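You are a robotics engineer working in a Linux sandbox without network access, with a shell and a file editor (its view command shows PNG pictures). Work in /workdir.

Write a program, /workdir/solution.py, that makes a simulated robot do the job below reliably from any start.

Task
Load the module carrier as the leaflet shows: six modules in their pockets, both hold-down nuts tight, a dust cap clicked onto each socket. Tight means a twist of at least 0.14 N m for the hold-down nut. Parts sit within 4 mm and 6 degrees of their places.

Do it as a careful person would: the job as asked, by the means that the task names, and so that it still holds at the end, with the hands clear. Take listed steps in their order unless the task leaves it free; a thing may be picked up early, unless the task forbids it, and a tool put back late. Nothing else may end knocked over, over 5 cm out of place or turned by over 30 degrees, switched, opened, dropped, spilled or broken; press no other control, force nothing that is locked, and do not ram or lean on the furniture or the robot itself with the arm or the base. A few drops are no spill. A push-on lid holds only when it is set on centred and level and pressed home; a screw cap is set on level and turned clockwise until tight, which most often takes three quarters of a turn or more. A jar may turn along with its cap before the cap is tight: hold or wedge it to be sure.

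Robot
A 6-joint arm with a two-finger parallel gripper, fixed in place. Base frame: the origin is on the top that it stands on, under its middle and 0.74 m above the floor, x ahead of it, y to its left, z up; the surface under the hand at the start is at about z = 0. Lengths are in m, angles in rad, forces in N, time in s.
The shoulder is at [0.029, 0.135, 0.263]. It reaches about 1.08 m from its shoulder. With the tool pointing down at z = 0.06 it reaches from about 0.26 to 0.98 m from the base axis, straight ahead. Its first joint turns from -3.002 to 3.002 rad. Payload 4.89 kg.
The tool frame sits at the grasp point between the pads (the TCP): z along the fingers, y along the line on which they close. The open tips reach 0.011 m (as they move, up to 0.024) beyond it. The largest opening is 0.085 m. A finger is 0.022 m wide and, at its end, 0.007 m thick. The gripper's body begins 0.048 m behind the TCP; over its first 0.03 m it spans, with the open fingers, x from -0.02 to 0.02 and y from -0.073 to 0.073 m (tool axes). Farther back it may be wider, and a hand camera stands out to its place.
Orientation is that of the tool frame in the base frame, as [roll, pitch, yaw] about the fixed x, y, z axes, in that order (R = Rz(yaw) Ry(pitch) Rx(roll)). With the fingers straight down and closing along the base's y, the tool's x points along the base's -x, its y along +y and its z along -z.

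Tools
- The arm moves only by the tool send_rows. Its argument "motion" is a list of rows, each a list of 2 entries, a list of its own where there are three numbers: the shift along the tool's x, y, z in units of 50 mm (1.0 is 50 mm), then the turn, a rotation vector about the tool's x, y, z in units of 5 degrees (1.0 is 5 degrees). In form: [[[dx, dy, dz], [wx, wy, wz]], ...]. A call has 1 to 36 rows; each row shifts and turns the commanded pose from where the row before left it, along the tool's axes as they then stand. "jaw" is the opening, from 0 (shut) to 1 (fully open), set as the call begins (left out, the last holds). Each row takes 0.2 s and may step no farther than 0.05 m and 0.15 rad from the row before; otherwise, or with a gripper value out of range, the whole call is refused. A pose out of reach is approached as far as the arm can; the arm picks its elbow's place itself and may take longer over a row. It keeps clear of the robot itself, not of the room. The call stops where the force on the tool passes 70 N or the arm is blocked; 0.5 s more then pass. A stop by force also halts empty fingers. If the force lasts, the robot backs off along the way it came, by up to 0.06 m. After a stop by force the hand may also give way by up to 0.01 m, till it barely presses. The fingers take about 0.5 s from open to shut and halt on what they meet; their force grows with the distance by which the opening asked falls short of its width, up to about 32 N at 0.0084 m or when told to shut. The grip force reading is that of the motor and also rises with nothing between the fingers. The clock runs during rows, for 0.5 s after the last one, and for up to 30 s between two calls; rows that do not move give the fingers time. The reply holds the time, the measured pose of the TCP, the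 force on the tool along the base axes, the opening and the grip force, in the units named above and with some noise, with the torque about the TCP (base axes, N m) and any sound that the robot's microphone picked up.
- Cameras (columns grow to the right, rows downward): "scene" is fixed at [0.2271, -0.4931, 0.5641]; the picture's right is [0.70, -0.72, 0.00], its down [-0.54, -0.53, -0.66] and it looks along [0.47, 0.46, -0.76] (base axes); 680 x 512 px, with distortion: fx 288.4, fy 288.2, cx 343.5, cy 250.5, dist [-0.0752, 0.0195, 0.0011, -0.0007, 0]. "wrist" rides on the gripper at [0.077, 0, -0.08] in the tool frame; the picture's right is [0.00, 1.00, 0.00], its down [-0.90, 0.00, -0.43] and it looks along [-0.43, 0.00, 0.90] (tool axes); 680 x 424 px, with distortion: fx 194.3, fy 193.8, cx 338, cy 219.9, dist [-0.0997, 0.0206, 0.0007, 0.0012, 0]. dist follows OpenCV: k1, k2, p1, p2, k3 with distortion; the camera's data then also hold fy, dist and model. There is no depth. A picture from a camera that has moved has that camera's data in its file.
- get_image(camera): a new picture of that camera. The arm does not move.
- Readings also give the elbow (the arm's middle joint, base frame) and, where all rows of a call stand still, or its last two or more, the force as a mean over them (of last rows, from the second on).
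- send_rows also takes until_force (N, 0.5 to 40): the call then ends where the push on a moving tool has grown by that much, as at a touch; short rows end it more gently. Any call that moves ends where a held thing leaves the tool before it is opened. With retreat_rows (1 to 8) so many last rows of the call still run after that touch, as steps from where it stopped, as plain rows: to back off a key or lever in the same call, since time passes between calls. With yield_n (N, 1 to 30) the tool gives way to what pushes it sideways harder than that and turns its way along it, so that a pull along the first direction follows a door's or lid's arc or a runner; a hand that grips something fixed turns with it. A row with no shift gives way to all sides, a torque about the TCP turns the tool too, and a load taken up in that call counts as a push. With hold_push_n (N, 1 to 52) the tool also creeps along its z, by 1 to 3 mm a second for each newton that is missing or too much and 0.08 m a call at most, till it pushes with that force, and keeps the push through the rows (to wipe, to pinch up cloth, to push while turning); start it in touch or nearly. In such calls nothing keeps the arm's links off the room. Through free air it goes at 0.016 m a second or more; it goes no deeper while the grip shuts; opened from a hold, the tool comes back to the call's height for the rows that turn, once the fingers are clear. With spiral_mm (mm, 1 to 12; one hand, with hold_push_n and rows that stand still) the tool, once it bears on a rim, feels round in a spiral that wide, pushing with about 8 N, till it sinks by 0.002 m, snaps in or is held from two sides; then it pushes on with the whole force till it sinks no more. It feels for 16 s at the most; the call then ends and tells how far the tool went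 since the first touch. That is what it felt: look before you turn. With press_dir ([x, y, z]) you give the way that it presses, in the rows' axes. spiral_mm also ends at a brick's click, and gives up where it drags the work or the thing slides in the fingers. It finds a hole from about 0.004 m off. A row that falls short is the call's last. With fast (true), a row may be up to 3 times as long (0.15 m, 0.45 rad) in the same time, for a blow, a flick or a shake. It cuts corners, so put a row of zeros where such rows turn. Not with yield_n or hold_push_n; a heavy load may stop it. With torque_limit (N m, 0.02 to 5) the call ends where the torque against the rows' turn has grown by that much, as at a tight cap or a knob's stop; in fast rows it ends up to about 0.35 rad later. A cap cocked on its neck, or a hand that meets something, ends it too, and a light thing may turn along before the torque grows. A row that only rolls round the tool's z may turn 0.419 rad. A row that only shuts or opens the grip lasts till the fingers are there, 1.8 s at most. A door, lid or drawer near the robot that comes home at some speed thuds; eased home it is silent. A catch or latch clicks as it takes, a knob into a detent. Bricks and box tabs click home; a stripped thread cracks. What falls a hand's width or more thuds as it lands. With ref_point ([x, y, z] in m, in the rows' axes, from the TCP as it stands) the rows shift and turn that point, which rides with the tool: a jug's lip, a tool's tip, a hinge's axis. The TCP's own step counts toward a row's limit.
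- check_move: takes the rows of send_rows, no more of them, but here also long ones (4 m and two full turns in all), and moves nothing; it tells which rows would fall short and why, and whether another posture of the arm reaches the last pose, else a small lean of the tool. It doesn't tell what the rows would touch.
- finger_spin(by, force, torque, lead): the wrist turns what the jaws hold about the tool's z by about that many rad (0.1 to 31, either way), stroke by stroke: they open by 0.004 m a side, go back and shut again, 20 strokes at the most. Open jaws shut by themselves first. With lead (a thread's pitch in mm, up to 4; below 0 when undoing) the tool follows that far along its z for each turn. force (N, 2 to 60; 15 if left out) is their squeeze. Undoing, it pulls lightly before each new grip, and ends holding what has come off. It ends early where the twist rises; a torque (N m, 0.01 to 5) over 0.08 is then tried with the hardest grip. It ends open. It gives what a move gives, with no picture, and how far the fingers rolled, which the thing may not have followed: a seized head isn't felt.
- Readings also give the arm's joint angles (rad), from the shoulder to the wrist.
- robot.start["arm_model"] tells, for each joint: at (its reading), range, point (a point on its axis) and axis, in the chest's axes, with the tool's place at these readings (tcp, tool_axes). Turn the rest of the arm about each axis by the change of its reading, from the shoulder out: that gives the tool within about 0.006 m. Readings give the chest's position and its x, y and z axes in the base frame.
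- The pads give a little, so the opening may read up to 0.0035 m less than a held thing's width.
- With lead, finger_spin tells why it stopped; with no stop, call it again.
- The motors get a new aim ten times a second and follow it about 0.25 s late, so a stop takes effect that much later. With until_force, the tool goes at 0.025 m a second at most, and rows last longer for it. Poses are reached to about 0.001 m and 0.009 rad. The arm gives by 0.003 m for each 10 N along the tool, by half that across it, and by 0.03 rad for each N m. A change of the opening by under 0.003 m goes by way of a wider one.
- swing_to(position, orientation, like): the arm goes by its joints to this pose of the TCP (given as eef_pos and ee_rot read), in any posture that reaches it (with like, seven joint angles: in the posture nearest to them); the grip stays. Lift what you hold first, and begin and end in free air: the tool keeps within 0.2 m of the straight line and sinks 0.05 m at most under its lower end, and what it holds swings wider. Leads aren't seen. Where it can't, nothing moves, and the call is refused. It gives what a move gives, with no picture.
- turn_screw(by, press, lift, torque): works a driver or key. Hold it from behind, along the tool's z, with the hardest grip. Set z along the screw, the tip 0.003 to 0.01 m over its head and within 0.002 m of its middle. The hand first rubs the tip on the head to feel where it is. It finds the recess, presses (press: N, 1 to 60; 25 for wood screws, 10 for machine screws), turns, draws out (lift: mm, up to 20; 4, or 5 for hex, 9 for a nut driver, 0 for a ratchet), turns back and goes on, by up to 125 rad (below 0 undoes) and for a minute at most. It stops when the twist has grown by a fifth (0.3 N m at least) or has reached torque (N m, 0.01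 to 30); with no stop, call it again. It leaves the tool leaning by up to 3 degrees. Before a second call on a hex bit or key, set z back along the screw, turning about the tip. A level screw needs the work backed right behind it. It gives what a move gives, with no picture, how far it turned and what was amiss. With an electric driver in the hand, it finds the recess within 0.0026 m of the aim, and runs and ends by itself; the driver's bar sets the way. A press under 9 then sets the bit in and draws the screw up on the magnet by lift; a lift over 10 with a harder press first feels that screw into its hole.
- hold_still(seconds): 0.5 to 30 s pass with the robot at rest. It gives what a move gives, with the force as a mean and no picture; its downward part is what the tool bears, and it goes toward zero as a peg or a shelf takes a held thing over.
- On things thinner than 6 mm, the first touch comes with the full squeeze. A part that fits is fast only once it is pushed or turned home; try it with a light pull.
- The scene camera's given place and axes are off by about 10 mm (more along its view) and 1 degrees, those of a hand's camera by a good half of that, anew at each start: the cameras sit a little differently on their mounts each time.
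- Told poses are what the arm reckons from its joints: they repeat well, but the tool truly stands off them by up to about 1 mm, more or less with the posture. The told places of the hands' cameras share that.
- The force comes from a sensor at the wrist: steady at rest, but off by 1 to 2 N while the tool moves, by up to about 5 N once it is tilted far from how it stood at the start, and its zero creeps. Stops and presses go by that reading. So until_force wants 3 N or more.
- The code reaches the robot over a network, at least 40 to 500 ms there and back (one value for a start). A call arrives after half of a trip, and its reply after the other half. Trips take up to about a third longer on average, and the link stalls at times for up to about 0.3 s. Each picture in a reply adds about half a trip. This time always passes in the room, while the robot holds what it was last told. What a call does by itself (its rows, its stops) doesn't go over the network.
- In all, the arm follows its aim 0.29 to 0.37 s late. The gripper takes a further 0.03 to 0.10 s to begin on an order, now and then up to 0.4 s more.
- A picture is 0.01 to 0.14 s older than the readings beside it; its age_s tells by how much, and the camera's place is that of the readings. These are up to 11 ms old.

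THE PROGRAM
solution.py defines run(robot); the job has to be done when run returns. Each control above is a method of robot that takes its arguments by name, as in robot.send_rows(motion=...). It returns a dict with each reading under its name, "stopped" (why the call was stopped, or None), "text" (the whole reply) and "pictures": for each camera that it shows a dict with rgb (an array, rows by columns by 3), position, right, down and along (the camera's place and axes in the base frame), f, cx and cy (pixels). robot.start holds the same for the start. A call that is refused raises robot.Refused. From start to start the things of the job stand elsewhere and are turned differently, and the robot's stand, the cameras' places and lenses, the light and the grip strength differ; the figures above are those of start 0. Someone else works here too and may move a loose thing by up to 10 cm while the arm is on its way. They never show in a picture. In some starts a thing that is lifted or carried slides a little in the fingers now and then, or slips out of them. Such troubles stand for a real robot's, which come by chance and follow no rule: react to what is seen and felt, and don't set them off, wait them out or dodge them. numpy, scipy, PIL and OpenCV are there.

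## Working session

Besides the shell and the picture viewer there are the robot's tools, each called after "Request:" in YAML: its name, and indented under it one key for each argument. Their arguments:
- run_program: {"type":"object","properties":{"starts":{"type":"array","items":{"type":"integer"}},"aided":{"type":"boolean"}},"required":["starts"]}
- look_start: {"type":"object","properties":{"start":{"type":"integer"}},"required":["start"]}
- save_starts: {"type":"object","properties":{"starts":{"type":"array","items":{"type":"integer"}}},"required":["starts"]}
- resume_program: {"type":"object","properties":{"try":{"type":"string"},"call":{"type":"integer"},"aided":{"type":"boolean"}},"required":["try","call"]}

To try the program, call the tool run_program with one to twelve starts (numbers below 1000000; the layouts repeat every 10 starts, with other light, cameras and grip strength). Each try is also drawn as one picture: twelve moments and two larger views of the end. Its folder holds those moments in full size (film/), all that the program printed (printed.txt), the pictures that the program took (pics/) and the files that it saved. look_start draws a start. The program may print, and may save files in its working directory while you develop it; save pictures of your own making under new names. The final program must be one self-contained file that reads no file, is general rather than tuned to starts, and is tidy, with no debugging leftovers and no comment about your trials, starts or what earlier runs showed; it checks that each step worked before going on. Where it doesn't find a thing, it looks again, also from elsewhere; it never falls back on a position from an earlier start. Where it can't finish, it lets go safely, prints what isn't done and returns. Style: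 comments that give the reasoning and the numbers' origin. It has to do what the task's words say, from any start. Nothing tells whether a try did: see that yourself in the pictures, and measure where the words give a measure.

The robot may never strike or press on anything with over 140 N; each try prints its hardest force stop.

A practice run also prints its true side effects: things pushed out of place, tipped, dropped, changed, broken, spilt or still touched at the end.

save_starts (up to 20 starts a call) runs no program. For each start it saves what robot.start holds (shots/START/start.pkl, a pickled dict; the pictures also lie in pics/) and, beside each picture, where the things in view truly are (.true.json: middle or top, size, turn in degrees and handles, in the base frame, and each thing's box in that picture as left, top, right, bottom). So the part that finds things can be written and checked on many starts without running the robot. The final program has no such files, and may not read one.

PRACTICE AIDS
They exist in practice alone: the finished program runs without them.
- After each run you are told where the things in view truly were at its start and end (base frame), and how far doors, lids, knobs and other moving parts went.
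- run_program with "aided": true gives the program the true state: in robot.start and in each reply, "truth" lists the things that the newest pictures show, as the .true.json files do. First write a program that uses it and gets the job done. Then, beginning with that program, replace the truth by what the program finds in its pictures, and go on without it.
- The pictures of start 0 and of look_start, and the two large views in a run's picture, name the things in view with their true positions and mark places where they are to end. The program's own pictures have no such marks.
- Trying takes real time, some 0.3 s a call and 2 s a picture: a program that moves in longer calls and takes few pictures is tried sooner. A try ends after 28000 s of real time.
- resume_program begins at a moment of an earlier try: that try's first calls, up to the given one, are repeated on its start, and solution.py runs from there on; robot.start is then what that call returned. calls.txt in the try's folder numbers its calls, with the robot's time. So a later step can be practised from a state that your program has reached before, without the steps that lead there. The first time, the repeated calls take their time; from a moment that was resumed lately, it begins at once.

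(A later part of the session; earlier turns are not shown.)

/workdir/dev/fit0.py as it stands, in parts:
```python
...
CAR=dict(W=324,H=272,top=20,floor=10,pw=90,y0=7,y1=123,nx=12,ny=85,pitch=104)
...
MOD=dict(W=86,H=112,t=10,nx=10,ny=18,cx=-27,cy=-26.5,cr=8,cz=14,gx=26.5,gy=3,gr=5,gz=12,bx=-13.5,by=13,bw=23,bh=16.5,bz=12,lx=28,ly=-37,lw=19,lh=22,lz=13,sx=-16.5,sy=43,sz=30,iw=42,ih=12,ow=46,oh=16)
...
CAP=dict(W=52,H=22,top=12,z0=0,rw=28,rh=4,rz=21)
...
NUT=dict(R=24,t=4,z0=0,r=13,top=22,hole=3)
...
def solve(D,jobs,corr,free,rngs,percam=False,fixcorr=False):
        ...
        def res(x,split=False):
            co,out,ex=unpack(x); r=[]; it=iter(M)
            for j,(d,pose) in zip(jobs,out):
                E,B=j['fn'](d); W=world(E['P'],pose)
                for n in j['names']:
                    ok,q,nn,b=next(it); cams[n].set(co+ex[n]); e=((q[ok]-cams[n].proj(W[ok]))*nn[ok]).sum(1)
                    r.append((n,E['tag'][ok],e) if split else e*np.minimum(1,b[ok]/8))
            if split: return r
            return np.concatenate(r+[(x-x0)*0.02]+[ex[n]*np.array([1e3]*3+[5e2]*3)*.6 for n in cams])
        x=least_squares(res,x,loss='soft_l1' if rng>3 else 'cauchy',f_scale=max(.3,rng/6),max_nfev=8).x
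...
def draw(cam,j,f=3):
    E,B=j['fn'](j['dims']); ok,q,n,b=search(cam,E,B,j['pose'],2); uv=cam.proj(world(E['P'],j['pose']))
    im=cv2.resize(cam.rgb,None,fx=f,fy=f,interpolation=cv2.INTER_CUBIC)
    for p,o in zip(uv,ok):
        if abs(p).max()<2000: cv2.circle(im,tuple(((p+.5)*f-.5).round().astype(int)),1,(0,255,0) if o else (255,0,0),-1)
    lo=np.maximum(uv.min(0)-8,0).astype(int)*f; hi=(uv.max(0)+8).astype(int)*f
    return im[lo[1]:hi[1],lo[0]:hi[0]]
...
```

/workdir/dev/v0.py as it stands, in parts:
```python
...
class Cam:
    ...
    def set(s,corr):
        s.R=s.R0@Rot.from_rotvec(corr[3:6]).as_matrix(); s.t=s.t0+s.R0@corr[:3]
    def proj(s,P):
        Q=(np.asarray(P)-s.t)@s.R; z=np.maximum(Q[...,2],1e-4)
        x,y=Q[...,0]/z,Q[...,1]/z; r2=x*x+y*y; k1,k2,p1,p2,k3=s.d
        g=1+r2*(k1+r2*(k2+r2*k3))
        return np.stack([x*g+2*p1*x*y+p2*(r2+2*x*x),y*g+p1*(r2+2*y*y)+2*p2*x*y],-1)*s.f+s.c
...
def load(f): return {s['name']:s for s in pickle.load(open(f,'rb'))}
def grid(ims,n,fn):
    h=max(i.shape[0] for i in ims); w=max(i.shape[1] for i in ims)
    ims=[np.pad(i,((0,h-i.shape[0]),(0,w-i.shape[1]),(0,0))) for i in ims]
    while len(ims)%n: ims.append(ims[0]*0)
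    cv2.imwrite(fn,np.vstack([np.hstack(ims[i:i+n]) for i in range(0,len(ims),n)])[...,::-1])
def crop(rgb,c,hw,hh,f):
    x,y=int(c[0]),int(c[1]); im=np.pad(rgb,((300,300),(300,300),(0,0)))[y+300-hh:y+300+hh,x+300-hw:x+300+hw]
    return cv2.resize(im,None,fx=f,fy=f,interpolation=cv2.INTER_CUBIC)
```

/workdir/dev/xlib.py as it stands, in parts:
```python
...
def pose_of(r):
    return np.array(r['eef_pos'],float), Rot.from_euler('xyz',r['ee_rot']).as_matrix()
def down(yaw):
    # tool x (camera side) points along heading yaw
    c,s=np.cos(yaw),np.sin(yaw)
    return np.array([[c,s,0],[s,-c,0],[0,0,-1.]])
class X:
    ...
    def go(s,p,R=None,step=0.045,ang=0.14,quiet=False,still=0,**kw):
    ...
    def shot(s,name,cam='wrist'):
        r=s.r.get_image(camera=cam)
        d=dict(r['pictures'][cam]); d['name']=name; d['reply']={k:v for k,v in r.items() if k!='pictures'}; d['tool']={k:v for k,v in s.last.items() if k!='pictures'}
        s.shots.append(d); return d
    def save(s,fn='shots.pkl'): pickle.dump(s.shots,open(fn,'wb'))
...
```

```bash
cd /workdir/dev; sed -i 's|return np.concatenate(r+\[(x-x0)\*0.02\]|return np.concatenate(r+[(x-x0)*0.02,x[:6]*np.array([.1]*3+[.1]*3)*rng]|' fit0.py; cat > fit1.py <<'EOF'
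from fit0 import *
D=load('../runs/003_start10/shots.pkl'); R=np.radians
CAR.update(top=22,floor=8,pitch=103,y0=6,y1=122)
jc=dict(fn=carrier,dims=CAR,pose=[.553,-.035,R(-45)],names=['car0','car1','car2','car3'])
co,r,ex,cams=solve(D,[jc],np.array([.005,.0,0,0,0,0]),[[]],[14,12,10,8,6,4]); print(co*1e3,jc['pose'])
jc['names']+=['carn0','carn1','carn2','carn3']
co,r,ex,cams=solve(D,[jc],co,[['top','floor','pw','y0','y1','nx','ny','pitch']],[6,4,3,3]); print(co*1e3,jc['pose'])
fc=['top','floor','pw','y0','y1','nx','ny','pitch']
jm=dict(fn=module,dims=MOD,pose=[.354,-.177,R(138)],names=[k for k in D if k.startswith('mod') or k.startswith('sock')])
jp=dict(fn=cap,dims=CAP,pose=[.487,-.36,R(-56)],names=[k for k in D if k.startswith('cap')])
jn=dict(fn=nut,dims=NUT,pose=[.593,-.301,0],names=[k for k in D if k.startswith('nut')])
J=[jc,jm,jp,jn]
co,r,ex,cams=solve(D,J,co,[fc,[],[],[]],[6,4,3]); print(co*1e3)
F=[fc+['W','H'],[k for k in MOD],[k for k in CAP],[k for k in NUT]]
co,r,ex,cams=solve(D,J,co,F,[4,3,2,2],True); print(co*1e3)
for j in J: print(np.array(j['pose'])*[1e3,1e3,57.296],{k:round(float(v),2) for k,v in j['dims'].items()})
for n,t,e in r[::3]: print(n,ex[n]*1e3,{str(k):(round(float(np.median(e[t==k])),2),round(float(np.median(abs(e[t==k]))),2)) for k in set(t)})
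pickle.dump((co,[(j['dims'],j['pose']) for j in J]),open('/tmp/c.pkl','wb'))
grid([draw(cams[n],jm,3) for n in ['mod1','mods1']]+[draw(cams['caps0'],jp,5),draw(cams['nuts'],jn,5)],2,'/tmp/a.png')
EOF
time python3 fit1.py
```

```text
[ 7.75  -1.163  2.888  0.784 10.343  0.608] [ 0.553 -0.035 -0.775]
[ 7.797 -0.018 -0.133  0.013 10.016  1.288] [ 0.553 -0.035 -0.774]
[ 7.885 -1.602  3.295  0.277  9.715  1.545]
[ 7.904 -1.402  3.143  0.096  9.767  1.415]
[553.168 -35.575 -44.384] {'W': 323.93, 'H': 271.93, 'top': 22.24, 'floor': 5.89, 'pw': 90.63, 'y0': 5.69, 'y1': 122.24, 'nx': 13.2, 'ny': 84.33, 'pitch': 102.88}
[ 354.42  -177.59   137.957] {'W': 84.24, 'H': 110.77, 't': 11.44, 'nx': 10.01, 'ny': 16.88, 'cx': -25.83, 'cy': -26.35, 'cr': 7.25, 'cz': 15.76, 'gx': 25.85, 'gy': 1.57, 'gr': 4.69, 'gz': 16.49, 'bx': -11.94, 'by': 11.5, 'bw': 22.24, 'bh': 16.17, 'bz': 14.68, 'lx': 27.18, 'ly': -36.01, 'lw': 16.93, 'lh': 20.94, 'lz': 16.06, 'sx': -16.03, 'sy': 43.4, 'sz': 30.43, 'iw': 41.63, 'ih': 11.65, 'ow': 46.35, 'oh': 16.27}
[ 487.286 -359.956  -56.02 ] {'W': 51.32, 'H': 21.55, 'top': 10.84, 'z0': 1.12, 'rw': 28.08, 'rh': 5.54, 'rz': 20.78}
[ 593.333 -300.829   -2.91 ] {'R': 23.77, 't': 4.59, 'z0': 2.82, 'r': 13.48, 'top': 22.7, 'hole': 3.22}
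car0 [-0.27   0.087 -0.024  0.025  1.527  0.982] {'outer': (0.04, 0.11), 'rim': (0.06, 0.16), 'floor': (0.14, 0.3)}
car3 [-0.018  0.41  -0.036  2.767  0.878  0.368] {'outer': (-0.02, 0.08), 'rim': (-0.01, 0.22), 'floor': (0.28, 0.38)}
carn2 [ 0.048 -0.191  0.222  0.986 -1.146 -0.872] {'outer': (0.1, 0.14), 'rim': (-0.1, 0.18), 'floor': (0.09, 0.26)}
modv0 [ 0.03  -0.109  0.171 -0.34  -0.182 -0.023] {'chip': (-0.08, 0.29), 'sil': (-0.24, 0.26), 'in': (-0.18, 0.18), 'coil': (-0.25, 0.25), 'label': (0.18, 0.18), 'dot': (0.01, 0.05), 'out': (0.05, 0.05)}
mod2 [-0.135 -0.145 -0.156 -0.123  0.697 -0.438] {'chip': (-0.01, 0.03), 'sil': (0.14, 0.24), 'in': (0.15, 0.15), 'coil': (0.16, 0.22), 'label': (-0.5, 0.5), 'dot': (0.11, 0.11), 'topedge': (-1.9, 1.9)}
modv3 [-0.129  0.148 -0.106  0.019 -0.03  -0.006] {'chip': (-0.0, 0.04), 'sil': (0.03, 0.23), 'in': (0.04, 0.14), 'coil': (-0.01, 0.06), 'label': (-0.16, 0.28), 'dot': (-0.04, 0.04), 'out': (0.08, 0.08)}
mods2 [ 0.148 -0.01   0.09  -0.483 -0.043  0.01 ] {'chip': (0.06, 0.11), 'sil': (0.11, 0.17), 'in': (-0.12, 0.14), 'out': (-0.2, 0.2), 'coil': (0.6, 0.6), 'label': (0.66, 0.66), 'dot': (-0.06, 0.09), 'topedge': (0.14, 0.18)}
sock1 [ 0.047  0.284 -0.345  0.105  0.162  1.381] {'chip': (0.02, 0.03), 'sil': (0.14, 0.33), 'in': (0.01, 0.03), 'out': (0.13, 0.13), 'coil': (0.05, 0.09), 'label': (0.33, 0.63), 'dot': (0.21, 0.21), 'topedge': (0.07, 0.55)}
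cap2 [ 0.02  -0.383 -0.211  0.063  0.167 -0.297] {'sil': (-0.07, 0.11), 'foot': (0.06, 0.17), 'topedge': (0.54, 0.54), 'rib': (-0.15, 0.15)}
caps1 [ 0.119  0.222 -0.04   0.036  0.057  0.018] {'sil': (0.0, 0.05), 'foot': (0.02, 0.13), 'topedge': (-0.04, 0.06), 'rib': (-0.0, 0.02)}
nut2 [-0.056  0.013  0.162  0.145  0.094  0.055] {'hub': (-0.04, 0.05), 'sil': (-0.06, 0.09), 'foot': (0.09, 0.12), 'hole': (0.03, 0.07)}
real	0m53.279s
user	1m3.397s
sys	0m0.420s
```

View /tmp/a.png

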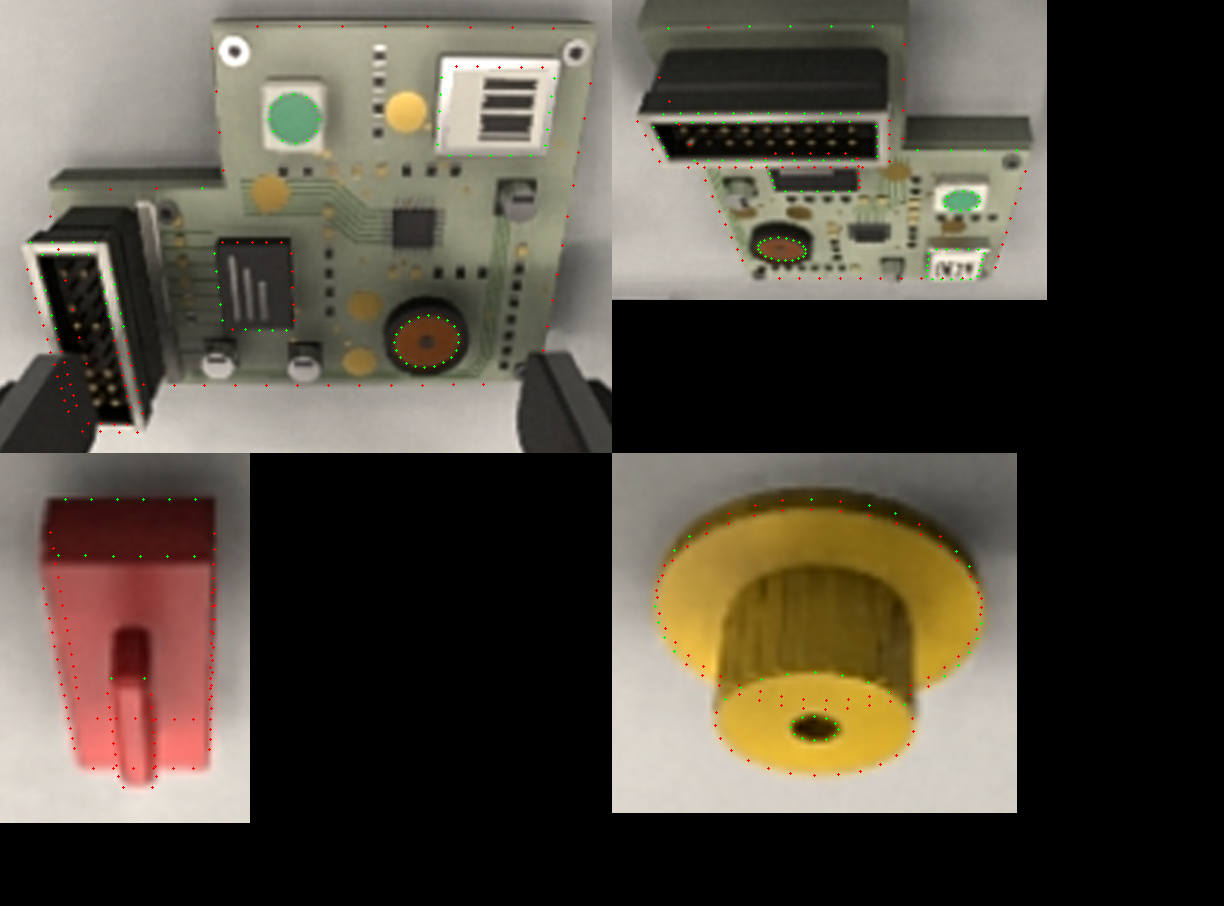

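```bash
cd /workdir; cat >> dev/xlib.py <<'EOF'
def fr(pose,v):
    c,s=np.cos(pose[2]),np.sin(pose[2]); return np.array([pose[0]+c*v[0]-s*v[1],pose[1]+s*v[0]+c*v[1],v[2]])
def fine(x,p,R=None,**kw):
    p=np.array(p,float); R=x.R if R is None else R
    r=x.go(p,R,quiet=True,**kw); x.p,x.R=pose_of(r); return x.go(p,R)
def say(r): print('   >>',' | '.join(l for l in r['text'].split('\n') if not l.startswith(('chest','elbow','joint'))))
def tr(r,name,near):
    t=[a for a in r.get('truth',[]) if name in a['name']]
    if t:
        a=min(t,key=lambda a:np.hypot(a['centre'][0]-near[0],a['centre'][1]-near[1])); print('   truth',a['name'],a['centre'],a['yaw'],a['tilt'],a['foot_top_z'])
EOF
cat > dev/e3.py <<'EOF'
def run(robot):
    x=X(robot); D=np.radians
    car=(0.55317,-0.03558,D(-44.38)); mod=(0.35442,-0.17759,D(137.96))
    g=fr(mod,[-0.016,0.0434,0.038])
    x.go(g+[0,0,0.06],down(mod[2]),jaw=0.45)
    # touch the board beside the socket with the open tips
    fine(x,g+[0,0,0.012]); x.shot('pre')
    r=x.go(g-[0,0,0.012],step=0.002,until_force=4); say(r)
    fine(x,g)
    r=x.go(g,jaw=0,still=3); say(r); x.shot('grip')
    r=x.go(g+[0,0,0.04],still=3); say(r); tr(x.shot('lift')['reply'],'module',g)
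    pk=(*fr(car,[0.103,-0.064,0])[:2],car[2]+np.pi)
    h=fr(pk,[-0.016,0.0434,0.038+0.006])
    fine(x,h+[0,0,0.03],down(pk[2])); tr(x.shot('over')['reply'],'control',h)
    r=x.go(h-[0,0,0.004],step=0.003,until_force=5); say(r); tr(x.shot('in')['reply'],'control',h)
    r=x.go(x.p,jaw=0.4,still=3); say(r)
    x.go(x.p+[0,0,0.05]); tr(x.shot('placed')['reply'],'control',h)
    # cap by its rib
    cap=(0.48729,-0.35996,D(-56.02+180))
    g=fr(cap,[0,0,0.0355])
    x.go(g+[0,0,0.05],down(cap[2]),jaw=0.25); fine(x,g); x.shot('cpre')
    r=x.go(g,jaw=0,still=3); say(r)
    r=x.go(g+[0,0,0.06],still=3); say(r); tr(x.shot('clift')['reply'],'cap',g)
    h=fr(pk,[-0.016,0.0434,0.0355+0.036])
    fine(x,h+[0,0,0.02],down(pk[2])); fine(x,h+[0,0,0.004]); tr(x.shot('cover')['reply'],'cap',h)
    for k in range(14):
        r=x.go(x.p-[0,0,0.0015],still=2,quiet=True); print(r['eef_pos'],r['ft_force'],r['stopped'],[k for k in r if k not in robot.start],r.get('sound'))
        if r['ft_force'][2]>40: break
    say(r); tr(x.shot('cin')['reply'],'cap',h)
    r=x.go(x.p+[0,0,0.003],jaw=0.3,still=3); say(r)
    x.go(x.p+[0,0,0.05]); tr(x.shot('cplaced')['reply'],'cap',h)
    # nut
    g=np.array([0.59333,-0.30083,0.031])
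    x.go(g+[0,0,0.06],jaw=0.55); fine(x,g); x.shot('npre')
    r=x.go(g,jaw=0,still=3); say(r)
    r=x.go(g+[0,0,0.06],still=3); say(r); tr(x.shot('nlift')['reply'],'nut',g)
    h=fr(car,[0.0515,0,0.031+0.039])
    fine(x,h+[0,0,0.02]); fine(x,h+[0,0,0.003]); tr(x.shot('nover')['reply'],'nut',h)
    r=x.go(h-[0,0,0.015],step=0.002,until_force=5); say(r); tr(x.shot('non')['reply'],'nut',h)
    for k in range(5):
        r=robot.finger_spin(by=20,force=15,torque=0.2,lead=1.0); say(r); tr(x.shot('nspin')['reply'],'nut',h)
        if r['stopped']: break
    x.p,x.R=pose_of(r)
    x.go(x.p+[0,0,0.05]); tr(x.shot('nplaced')['reply'],'nut',h)
    x.save()
EOF
cat dev/xlib.py dev/e3.py > solution.py
```

```text
(no output)
```

Request:
run_program:
  starts: [10]
  aided: true

```text
start 10: the program ran to its end; ended at 220 s after 64 calls; force stops 0; side effects: none; picture: runs/004_start10/film.png
truly, at the start (base frame, m): module carrier middle [0.553, -0.035, 0.02], turned -45.0 degrees; tested control module middle [0.354, -0.177, 0.015], turned 138.0 degrees; tested control module middle [0.248, 0.114, 0.015], turned 141.0 degrees; tested control module middle [0.442, 0.191, 0.015], turned -55.0 degrees; tested control module middle [0.417, 0.359, 0.015], turned 41.0 degrees; tested control module middle [0.726, -0.211, 0.015], turned 138.0 degrees; tested control module middle [0.976, -0.17, 0.015], turned -2.0 degrees; dust cap middle [0.878, -0.235, 0.011], turned -91.0 degrees; dust cap middle [0.777, -0.292, 0.011], turned -152.0 degrees; dust cap middle [0.911, -0.307, 0.011], turned -70.0 degrees; dust cap middle [0.444, -0.241, 0.011], turned 77.0 degrees; dust cap middle [0.865, -0.391, 0.011], turned 5.0 degrees; dust cap middle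 [0.487, -0.36, 0.011], turned -56.0 degrees; hold-down nut middle [0.593, -0.301, 0.011], turned -146.0 degrees; hold-down nut middle [0.713, -0.349, 0.011], turned 70.0 degrees; leaflet middle [0.728, 0.16, 0.133], turned -45.0 degrees
truly, at the end (base frame, m): module carrier middle [0.551, -0.034, 0.02], turned -45.0 degrees; tested control module middle [0.579, -0.152, 0.021], turned 135.0 degrees; tested control module middle [0.248, 0.114, 0.015], turned 141.0 degrees; tested control module middle [0.442, 0.191, 0.015], turned -55.0 degrees; tested control module middle [0.417, 0.359, 0.015], turned 41.0 degrees; tested control module middle [0.726, -0.211, 0.015], turned 138.0 degrees; tested control module middle [0.976, -0.17, 0.015], turned -2.0 degrees; dust cap middle [0.878, -0.235, 0.011], turned -91.0 degrees; dust cap middle [0.777, -0.292, 0.011], turned -152.0 degrees; dust cap middle [0.911, -0.307, 0.011], turned -70.0 degrees; dust cap middle [0.444, -0.241, 0.011], turned 77.0 degrees; dust cap middle [0.865, -0.391, 0.011], turned 5.0 degrees; dust cap middle [0.559, -0.194, 0.04], turned -45.0 degrees; hold-down nut middle [0.588, -0.071, 0.034], turned -144.0 degrees; hold-down nut middle [0.713, -0.349, 0.011], turned 70.0 degrees; leaflet middle [0.728, 0.16, 0.133], turned -45.0 degrees
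 [-0.05, -0.06, 0.02] | opening: 0.0265 | finger_force: 31.3
   truth hold-down nut [0.593, -0.301, 0.071] -147.0 0 [0.06, 0.082]
go [ 0.59   -0.0716  0.09  ] err mm [-0.6  0.2 -0.1] deg [-0.35 -0.    0.  ] F [0.0, 0.2, 0.4] T [-0.03, -0.03, 0.0] op 0.0265 30.3 stop None pics [] t 55.2
go [ 0.59   -0.0716  0.073 ] err mm [-0.3  0.3 -0.8] deg [ 0.11 -0.23  0.06] F [0.1, 0.4, 0.3] T [-0.05, -0.02, 0.04] op 0.0265 30.9 stop None pics [] t 57.0
   truth hold-down nut [0.59, -0.071, 0.052] -147.0 0 [0.041, 0.063]
go [ 0.59   -0.0716  0.055 ] err mm [-0.3  0.2  5.2] deg [ 0.11 -0.23  0.06] F [-0.3, 0.2, 1.0] T [-0.02, -0.08, 0.02] op 0.0265 30.1 stop stopped in row 8: the force on the tool changed by as much as was asked; the commanded pose now lies on the row's line, as far along as the tool got pics [] t 59.4
   >> clock: 59.4 | eef_pos: [0.5897, -0.0714, 0.0602] | ee_rot: [-3.14, 0.002, 2.368] | ft_force: [-0.3, 0.2, 1.0] | wrist_torque: [-0.02, -0.08, 0.02] | opening: 0.0265 | finger_force: 30.1 | stopped in row 8: the force on the tool changed by as much as was asked; the commanded pose now lies on the row's line, as far along as the tool got
   truth hold-down nut [0.59, -0.071, 0.04] -148.0 0 [0.029, 0.051]
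   >> clock: 123.1 | eef_pos: [0.589, -0.0716, 0.0567] | ee_rot: [3.14, -0.004, 0.11] | ft_force: [-0.5, 0.2, 0.7] | mean force: [-0.43, 0.06, 0.63] | wrist_torque: [-0.01, -0.08, 0.03] | opening: 0.0391 | finger_force: 0.0 | fingers rolled: 17.977 | strokes: 7
   truth hold-down nut [0.589, -0.071, 0.037] -105.0 0 [0.026, 0.048]
   >> clock: 184.7 | eef_pos: [0.588, -0.0706, 0.0537] | ee_rot: [3.133, 0.0, 0.115] | ft_force: [-0.2, 0.0, 0.5] | mean force: [-0.25, 0.06, 0.35] | wrist_torque: [0.02, -0.07, 0.02] | opening: 0.038 | finger_force: 0.0 | fingers rolled: 15.708 | strokes: 6
   truth hold-down nut [0.588, -0.071, 0.035] 75.0 0 [0.024, 0.046]
   >> clock: 218.9 | eef_pos: [0.5876, -0.0702, 0.0533] | ee_rot: [-3.133, 0.016, 2.581] | ft_force: [0.0, 0.0, 0.4] | mean force: [-0.07, 0.02, 0.38] | wrist_torque: [0.03, -0.02, 0.01] | opening: 0.038 | finger_force: 0.2 | fingers rolled: 3.508 | strokes: 4 | stopped: the twist at the wrist rose to the torque asked for
   truth hold-down nut [0.588, -0.071, 0.034] -144.0 0 [0.023, 0.045]
go [ 0.5876 -0.0702  0.1033] err mm [-0.6  0.2  0. ] deg [0. 0. 0.] F [-0.1, -0.3, 0.0] T [0.08, -0.02, 0.02] op 0.038 0.0 stop None pics [] t 220.1
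   truth hold-down nut [0.588, -0.071, 0.034] -144.0 0 [0.023, 0.045]
```

```bash
cd /workdir; head -62 runs/004_start10/printed.txt | cut -c1-330 | sed 's/stopped in row.*//; s/pics \[\]//' | grep -v "^go.*stop None" ; cd dev; python3 -c "
from v0 import *
D=load('../runs/004_start10/shots.pkl')
grid([crop(D[k]['rgb'],(338,230),115,90,2) for k in ['grip','over','placed','clift','cover','cplaced','nlift','nover','nplaced']],3,'/tmp/a.png')
"
```

```text
go [ 0.3372 -0.2205  0.026 ] err mm [ 0.1 -0.1 11.2] deg [-0.09  0.   -0.07] F [0.1, 0.2, 0.6] T [-0.02, 0.0, 0.0] op 0.0389 0.1 stop 
   >> clock: 6.7 | eef_pos: [0.3373, -0.2206, 0.0372] | ee_rot: [3.14, 0.0, 2.409] | ft_force: [0.1, 0.2, 0.6] | wrist_torque: [-0.02, 0.0, 0.0] | opening: 0.0389 | finger_force: 0.1 | 
   >> clock: 10.3 | eef_pos: [0.3366, -0.2203, 0.0383] | ee_rot: [3.141, 0.002, 2.409] | ft_force: [0.3, 0.0, 0.3] | mean force: [-0.07, 0.16, 1.15] | wrist_torque: [-0.05, 0.03, 0.0] | opening: 0.0161 | finger_force: 30.8
   >> clock: 11.9 | eef_pos: [0.3365, -0.2204, 0.0781] | ee_rot: [-3.14, 0.002, 2.409] | ft_force: [0.2, 0.1, -1.0] | mean force: [-0.32, 0.48, -0.93] | wrist_torque: [-0.05, 0.05, 0.0] | opening: 0.0161 | finger_force: 30.8
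   truth tested control module [0.355, -0.177, 0.054] 138.0 2 [0.037, 0.07]
   truth tested control module [0.583, -0.154, 0.046] 136.0 6 [0.027, 0.066]
go [ 0.5631 -0.1956  0.04  ] err mm [ 0.1 -0.3 21.2] deg [ 0.02 -0.17 -0.06] F [-0.3, 0.1, 1.0] T [-0.05, -0.1, 0.02] op 0.0161 30.7 stop 
   >> clock: 17.0 | eef_pos: [0.5632, -0.1959, 0.0612] | ee_rot: [3.142, 0.003, 2.368] | ft_force: [-0.3, 0.1, 1.0] | wrist_torque: [-0.05, -0.1, 0.02] | opening: 0.0161 | finger_force: 30.7 | 
   truth tested control module [0.583, -0.154, 0.034] 136.0 6 [0.014, 0.053]
   >> clock: 19.0 | eef_pos: [0.5622, -0.196, 0.0615] | ee_rot: [-3.14, 0.0, 2.363] | ft_force: [0.2, 0.2, 0.7] | mean force: [-0.09, 0.2, 0.73] | wrist_torque: [-0.03, 0.03, 0.0] | opening: 0.0345 | finger_force: 0.0
   truth tested control module [0.583, -0.153, 0.029] 136.0 12 [0.006, 0.053]
   >> clock: 25.9 | eef_pos: [0.4875, -0.3601, 0.0361] | ee_rot: [3.14, 0.002, 2.161] | ft_force: [-0.6, 0.0, 2.4] | mean force: [-0.59, 0.25, 2.49] | wrist_torque: [-0.06, -0.02, 0.01] | opening: 0.0048 | finger_force: 27.8
   >> clock: 27.6 | eef_pos: [0.4873, -0.36, 0.0955] | ee_rot: [3.14, 0.0, 2.161] | ft_force: [-0.1, 0.6, -0.2] | mean force: [-0.1, 0.48, 0.1] | wrist_torque: [-0.07, 0.0, 0.0] | opening: 0.0048 | finger_force: 28.5
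   truth dust cap [0.488, -0.36, 0.07] -56.0 0 [0.059, 0.08]
   truth dust cap [0.564, -0.196, 0.053] -44.0 1 [0.042, 0.064]
[0.564, -0.1959, 0.0788] [-3.1, 0.4, 20.8] None ['mean force', "joints allow a turn about the tool's z of"] None
[0.5643, -0.1961, 0.0787] [-4.3, 1.0, 25.3] None ['mean force', "joints allow a turn about the tool's z of"] None
[0.5643, -0.1962, 0.0783] [-2.7, 0.8, 26.0] None ['mean force', "joints allow a turn about the tool's z of"] None
[0.5644, -0.1963, 0.0776] [-3.6, 1.2, 29.0] None ['mean force', "joints allow a turn about the tool's z of"] None
[0.5646, -0.1964, 0.0774] [-4.2, 2.7, 32.8] None ['mean force', "joints allow a turn about the tool's z of"] None
[0.5648, -0.1966, 0.0772] [-4.0, 1.7, 33.7] None ['mean force', "joints allow a turn about the tool's z of"] None
[0.565, -0.197, 0.0772] [-4.9, 2.7, 40.2] None ['mean force', "joints allow a turn about the tool's z of"] None
   >> clock: 41.7 | eef_pos: [0.565, -0.197, 0.0772] | ee_rot: [3.138, 0.005, 2.368] | ft_force: [-4.9, 2.7, 40.2] | mean force: [-5.49, 2.56, 39.66] | wrist_torque: [0.12, -0.03, 0.04] | opening: 0.0048 | finger_force: 27.9
   truth dust cap [0.565, -0.197, 0.053] -44.0 1 [0.042, 0.064]
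   >> clock: 44.0 | eef_pos: [0.5646, -0.1961, 0.0737] | ee_rot: [-3.141, 0.005, 2.367] | ft_force: [-1.5, 1.4, 23.3] | mean force: [-1.15, 0.78, 23.69] | wrist_torque: [-0.01, -0.05, 0.02] | opening: 0.0292 | finger_force: 6.0
go [ 0.5646 -0.1964  0.1274] err mm [ -1.4   1.8 -35.7] deg [ 0.18  0.4  -0.06] F [0.6, 0.2, 0.7] T [-0.04, 0.05, 0.02] op 0.0304 3.1 stop 
   truth dust cap [0.564, -0.196, 0.054] -45.0 1 [0.043, 0.065]
   >> clock: 50.5 | eef_pos: [0.5932, -0.3012, 0.0312] | ee_rot: [-3.138, -0.005, 2.368] | ft_force: [-0.1, 0.1, 0.5] | mean force: [-0.11, 0.33, 0.52] | wrist_torque: [-0.04, -0.01, 0.02] | opening: 0.0265 | finger_force: 30.6
   >> clock: 52.2 | eef_pos: [0.5933, -0.3011, 0.0912] | ee_rot: [-3.138, -0.005, 2.368] | ft_force: [-0.3, 0.4, 0.0] | mean force: [-0.15, 0.45, -0.09] | wrist_torque: [-0.05, -0.06, 0.02] | opening: 0.0265 | finger_force: 31.3
   truth hold-down nut [0.593, -0.301, 0.071] -147.0 0 [0.06, 0.082]
   truth hold-down nut [0.59, -0.071, 0.052] -147.0 0 [0.041, 0.063]
go [ 0.59   -0.0716  0.055 ] err mm [-0.3  0.2  5.2] deg [ 0.11 -0.23  0.06] F [-0.3, 0.2, 1.0] T [-0.02, -0.08, 0.02] op 0.0265 30.1 stop 
   >> clock: 59.4 | eef_pos: [0.5897, -0.0714, 0.0602] | ee_rot: [-3.14, 0.002, 2.368] | ft_force: [-0.3, 0.2, 1.0] | wrist_torque: [-0.02, -0.08, 0.02] | opening: 0.0265 | finger_force: 30.1 | 
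   truth hold-down nut [0.59, -0.071, 0.04] -148.0 0 [0.029, 0.051]
   >> clock: 123.1 | eef_pos: [0.589, -0.0716, 0.0567] | ee_rot: [3.14, -0.004, 0.11] | ft_force: [-0.5, 0.2, 0.7] | mean force: [-0.43, 0.06, 0.63] | wrist_torque: [-0.01, -0.08, 0.03] | opening: 0.0391 | finger_force: 0.0 | fingers rolled: 17.977 | strokes: 7
   truth hold-down nut [0.589, -0.071, 0.037] -105.0 0 [0.026, 0.048]
   >> clock: 184.7 | eef_pos: [0.588, -0.0706, 0.0537] | ee_rot: [3.133, 0.0, 0.115] | ft_force: [-0.2, 0.0, 0.5] | mean force: [-0.25, 0.06, 0.35] | wrist_torque: [0.02, -0.07, 0.02] | opening: 0.038 | finger_force: 0.0 | fingers rolled: 15.708 | strokes: 6
   truth hold-down nut [0.588, -0.071, 0.035] 75.0 0 [0.024, 0.046]
   >> clock: 218.9 | eef_pos: [0.5876, -0.0702, 0.0533] | ee_rot: [-3.133, 0.016, 2.581] | ft_force: [0.0, 0.0, 0.4] | mean force: [-0.07, 0.02, 0.38] | wrist_torque: [0.03, -0.02, 0.01] | opening: 0.038 | finger_force: 0.2 | fingers rolled: 3.508 | strokes: 4 | stopped: the twist at the wrist rose to the torque asked for
   truth hold-down nut [0.588, -0.071, 0.034] -144.0 0 [0.023, 0.045]
```

View /tmp/a.png

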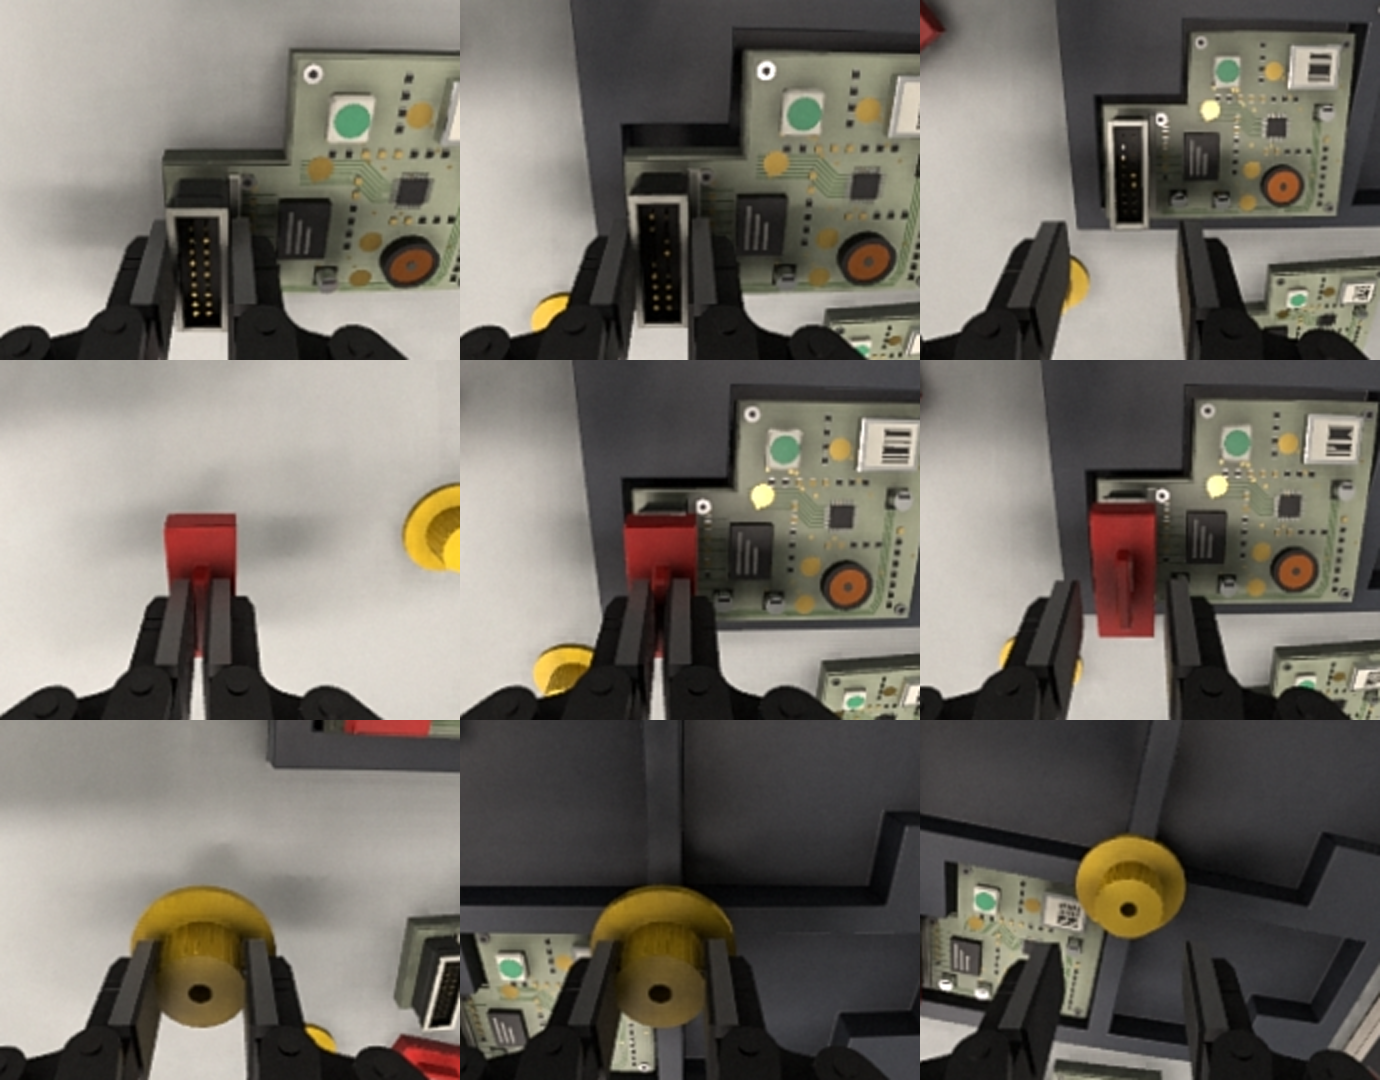

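```bash
cd /workdir; grep -n "0.1274" runs/004_start10/printed.txt | cut -c100-500; cat > dev/e4.py <<'EOF'
def run(robot):
    x=X(robot); D=np.radians
    car=(0.55317,-0.03558,D(-44.38)); mod=(0.35442,-0.17759,D(137.96))
    for name,turn,jaw,dx,z in [('A',0,0.45,0,0.040),('A2',0,0.45,0.010,0.040),('B',-90,0.75,0,0.0375)]:
        print('=====',name)
        g=fr(mod,[-0.016+dx,0.0434,z])
        x.go(g+[0,0,0.04],down(mod[2]+D(turn)),jaw=jaw,quiet=True); x.go(g,quiet=True); x.p,x.R=pose_of(x.last); x.go(g,down(mod[2]+D(turn)),quiet=True)
        r=x.go(g,jaw=0,still=4,quiet=True); say(r); x.shot(name+'grip')
        r=x.go(g+[0,0,0.04],still=3,quiet=True); tr(x.shot(name+'0')['reply'],'control',g)
        r=robot.hold_still(seconds=3); say(r); tr(x.shot(name+'1')['reply'],'control',g)
        r=robot.hold_still(seconds=10); tr(x.shot(name+'2')['reply'],'control',g)
        x.go(g+[0.15,0,0.04],quiet=True,step=0.02);x.go(g+[0,0,0.04],quiet=True,step=0.02); tr(x.shot(name+'3')['reply'],'control',g)
        x.go(g+[0.15,0,0.04],quiet=True);x.go(g+[0,0,0.04],quiet=True); tr(x.shot(name+'4')['reply'],'control',g)
        x.go(g,step=0.005); tr(x.shot(name+'5')['reply'],'control',g)
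        x.go(g,jaw=jaw,still=3,quiet=True); x.go(g+[0,0,0.04],quiet=True); tr(x.shot(name+'6')['reply'],'control',g)
    x.save()
EOF
cat dev/xlib.py dev/e4.py > solution.py
```

```text
] T [-0.04, 0.05, 0.02] op 0.0304 3.1 stop stopped in row 2: the held thing left the tool; the commanded pose is now the measured one pics [] t 45.1
```

Request:
run_program:
  starts: [10]
  aided: true

```text
start 10: the program ran to its end; ended at 106 s after 66 calls; force stops 0; side effects: none; picture: runs/005_start10/film.png
truly, at the start (base frame, m): module carrier middle [0.553, -0.035, 0.02], turned -45.0 degrees; tested control module middle [0.354, -0.177, 0.015], turned 138.0 degrees; tested control module middle [0.248, 0.114, 0.015], turned 141.0 degrees; tested control module middle [0.442, 0.191, 0.015], turned -55.0 degrees; tested control module middle [0.417, 0.359, 0.015], turned 41.0 degrees; tested control module middle [0.726, -0.211, 0.015], turned 138.0 degrees; tested control module middle [0.976, -0.17, 0.015], turned -2.0 degrees; dust cap middle [0.878, -0.235, 0.011], turned -91.0 degrees; dust cap middle [0.777, -0.292, 0.011], turned -152.0 degrees; dust cap middle [0.911, -0.307, 0.011], turned -70.0 degrees; dust cap middle [0.444, -0.241, 0.011], turned 77.0 degrees; dust cap middle [0.865, -0.391, 0.011], turned 5.0 degrees; dust cap middle [0.487, -0.36, 0.011], turned -56.0 degrees; hold-down nut middle [0.593, -0.301, 0.011], turned -146.0 degrees; hold-down nut middle [0.713, -0.349, 0.011], turned 70.0 degrees; leaflet middle [0.728, 0.16, 0.133], turned -45.0 degrees
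truly, at the end (base frame, m): module carrier middle [0.553, -0.035, 0.02], turned -45.0 degrees; tested control module middle [0.35, -0.183, 0.015], turned 138.0 degrees; tested control module middle [0.248, 0.114, 0.015], turned 141.0 degrees; tested control module middle [0.442, 0.191, 0.015], turned -55.0 degrees; tested control module middle [0.417, 0.359, 0.015], turned 41.0 degrees; tested control module middle [0.726, -0.211, 0.015], turned 138.0 degrees; tested control module middle [0.976, -0.17, 0.015], turned -2.0 degrees; dust cap middle [0.878, -0.235, 0.011], turned -91.0 degrees; dust cap middle [0.777, -0.292, 0.011], turned -152.0 degrees; dust cap middle [0.911, -0.307, 0.011], turned -70.0 degrees; dust cap middle [0.444, -0.241, 0.011], turned 77.0 degrees; dust cap middle [0.865, -0.391, 0.011], turned 5.0 degrees; dust cap middle [0.487, -0.36, 0.011], turned -56.0 degrees; hold-down nut middle [0.593, -0.301, 0.011], turned -146.0 degrees; hold-down nut middle [0.713, -0.349, 0.011], turned 70.0 degrees
6] F [0.1, 0.3, -0.4] T [-0.09, 0.01, 0.0] op 0.0161 31.1 stop None pics [] t 32.8
   truth tested control module [0.355, -0.177, 0.015] 138.0 0 [0.0, 0.03]
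   truth tested control module [0.355, -0.177, 0.015] 138.0 0 [0.0, 0.03]
===== A2
   >> clock: 40.6 | eef_pos: [0.3299, -0.2138, 0.04] | ee_rot: [3.14, -0.005, 2.405] | ft_force: [-0.1, 0.1, 0.6] | mean force: [-0.17, 0.26, 0.75] | wrist_torque: [0.05, -0.06, 0.03] | opening: 0.0161 | finger_force: 30.5
   truth tested control module [0.355, -0.177, 0.055] 138.0 0 [0.04, 0.07]
   >> clock: 45.9 | eef_pos: [0.3297, -0.2137, 0.0799] | ee_rot: [-3.138, -0.004, 2.405] | ft_force: [0.1, 0.3, -0.8] | mean force: [-0.03, 0.15, -0.92] | wrist_torque: [-0.07, 0.02, 0.02] | opening: 0.0161 | finger_force: 30.7
   truth tested control module [0.355, -0.177, 0.055] 138.0 0 [0.04, 0.07]
   truth tested control module [0.355, -0.177, 0.055] 138.0 0 [0.04, 0.07]
   truth tested control module [0.355, -0.176, 0.054] 138.0 0 [0.039, 0.07]
   truth tested control module [0.355, -0.177, 0.048] 138.0 1 [0.032, 0.064]
go [ 0.3298 -0.2138  0.04  ] err mm [ 0.5 -0.1  6. ] deg [0.21 0.   0.16] F [-1.2, 2.1, 18.2] T [-0.07, 0.01, 0.02] op 0.0161 30.5 stop None pics [] t 67.0
   truth tested control module [0.356, -0.178, 0.015] 138.0 0 [0.0, 0.03]
   truth tested control module [0.35, -0.183, 0.015] 138.0 0 [0.0, 0.03]
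===== B
   >> clock: 76.6 | eef_pos: [0.3375, -0.2206, 0.0369] | ee_rot: [3.14, -0.002, 0.836] | ft_force: [0.0, 0.0, 0.2] | mean force: [-0.07, 0.09, 0.8] | wrist_torque: [-0.04, -0.05, 0.01] | opening: 0.046 | finger_force: 30.0
   truth tested control module [0.35, -0.183, 0.055] 138.0 0 [0.04, 0.07]
   >> clock: 81.9 | eef_pos: [0.3372, -0.2204, 0.077] | ee_rot: [3.14, -0.002, 0.836] | ft_force: [0.3, 0.2, -1.0] | mean force: [0.14, 0.12, -0.93] | wrist_torque: [-0.05, 0.06, 0.02] | opening: 0.046 | finger_force: 30.9
   truth tested control module [0.35, -0.183, 0.055] 138.0 0 [0.04, 0.07]
   truth tested control module [0.35, -0.183, 0.055] 138.0 0 [0.04, 0.07]
   truth tested control module [0.35, -0.182, 0.055] 138.0 0 [0.04, 0.07]
   truth tested control module [0.35, -0.182, 0.055] 138.0 0 [0.04, 0.07]
go [ 0.3372 -0.2205  0.0375] err mm [ 0.6  0.3 -0.2] deg [-0.09  0.11  0.06] F [0.2, 0.0, -0.3] T [-0.03, 0.01, 0.02] op 0.046 30.7 stop None pics [] t 102.9
   truth tested control module [0.35, -0.183, 0.015] 138.0 0 [0.0, 0.03]
   truth tested control module [0.35, -0.183, 0.015] 138.0 0 [0.0, 0.03]
```

```bash
cd /workdir; head -13 runs/005_start10/printed.txt | cut -c1-250; cd dev; python3 -c "
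from v0 import *
D=load('../runs/005_start10/shots.pkl')
grid([crop(D[k]['rgb'],(338,200),130,130,1.5) for k in ['A23','A24','Bgrip','B4']],4,'/tmp/a.png')
"
```

```text
===== A
   >> clock: 6.3 | eef_pos: [0.3372, -0.2206, 0.0403] | ee_rot: [3.138, 0.002, 2.405] | ft_force: [0.0, -0.1, 0.3] | mean force: [-0.13, 0.05, 0.96] | wrist_torque: [-0.05, 0.0, -0.01] | opening: 0.0161 | finger_force: 30.8
   truth tested control module [0.355, -0.177, 0.055] 138.0 0 [0.04, 0.07]
   >> clock: 11.6 | eef_pos: [0.3369, -0.2203, 0.0798] | ee_rot: [3.138, 0.002, 2.405] | ft_force: [0.0, -0.1, -0.8] | mean force: [0.07, 0.05, -0.82] | wrist_torque: [-0.02, 0.01, 0.0] | opening: 0.0161 | finger_force: 30.6
   truth tested control module [0.355, -0.177, 0.055] 138.0 0 [0.04, 0.07]
   truth tested control module [0.355, -0.177, 0.055] 138.0 0 [0.04, 0.07]
   truth tested control module [0.355, -0.177, 0.054] 138.0 0 [0.039, 0.069]
   truth tested control module [0.355, -0.177, 0.055] 138.0 0 [0.04, 0.07]
go [ 0.3372 -0.2205  0.04  ] err mm [ 0.3 -0.1  0.5] deg [-0.21 -0.11  0.16] F [0.1, 0.3, -0.4] T [-0.09, 0.01, 0.0] op 0.0161 31.1 stop None pics [] t 32.8
   truth tested control module [0.355, -0.177, 0.015] 138.0 0 [0.0, 0.03]
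   truth tested control module [0.355, -0.177, 0.015] 138.0 0 [0.0, 0.03]
===== A2
   >> clock: 40.6 | eef_pos: [0.3299, -0.2138, 0.04] | ee_rot: [3.14, -0.005, 2.405] | ft_force: [-0.1, 0.1, 0.6] | mean force: [-0.17, 0.26, 0.75] | wrist_torque: [0.05, -0.06, 0.03] | opening: 0.0161 | finger_force: 30.5
```

View /tmp/a.png

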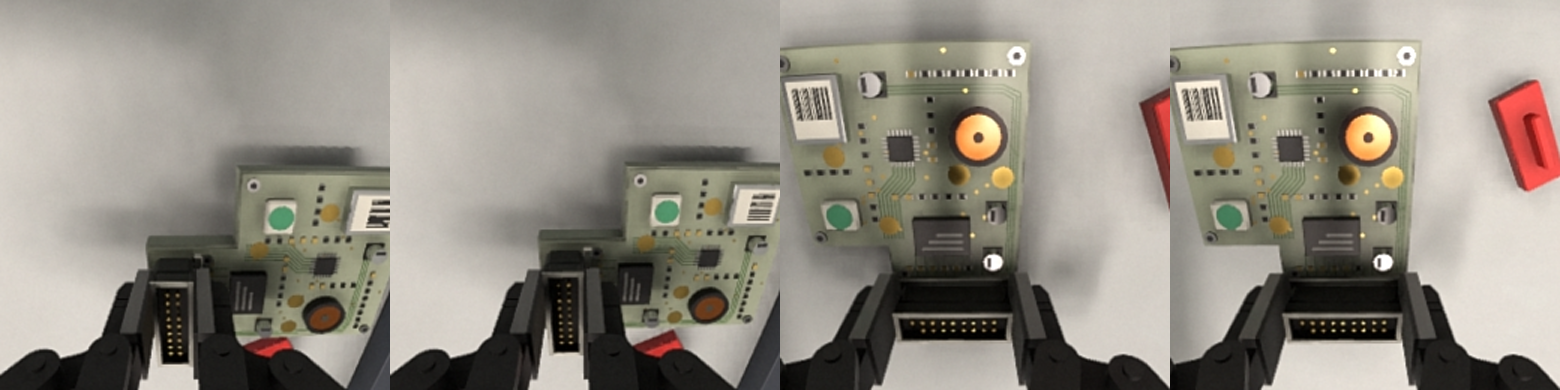

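```bash
cd /workdir/dev; python3 -c "
from v0 import *
D=load('../runs/003_start10/shots.pkl')
co=pickle.load(open('/tmp/c.pkl','rb'))[0]
ims=[]
def box(im,cam,lo,hi,col):
    import itertools
    C=np.array(list(itertools.product(*zip(lo,hi))))
    for a in C:
        for b in C:
            if (a!=b).sum()==1:
                P=a+(b-a)*np.linspace(0,1,30)[:,None]; Q=(P-cam.t)@cam.R
                for p,q in zip(cam.proj(P),Q):
                    if q[2]>0.02 and np.hypot(*q[:2])/q[2]<2: cv2.circle(im,tuple(p.round().astype(int)),0,col,-1)
S=[Cam(D[k],co) for k in ['plate0','plate3','plate4']]+[Cam(pickle.load(open(f'../shots/{i}/start.pkl','rb'))['pictures']['scene']) for i in (8,)]
for cam in S:
    im=(255*(cam.rgb/255.)**0.6).astype(np.uint8)
    box(im,cam,(-0.2,-0.13,0.075),(0.17,0.13,0.1),(255,0,0)); ims.append(im)
grid(ims,2,'/tmp/a.png')
"
```

```text
(no output)
```

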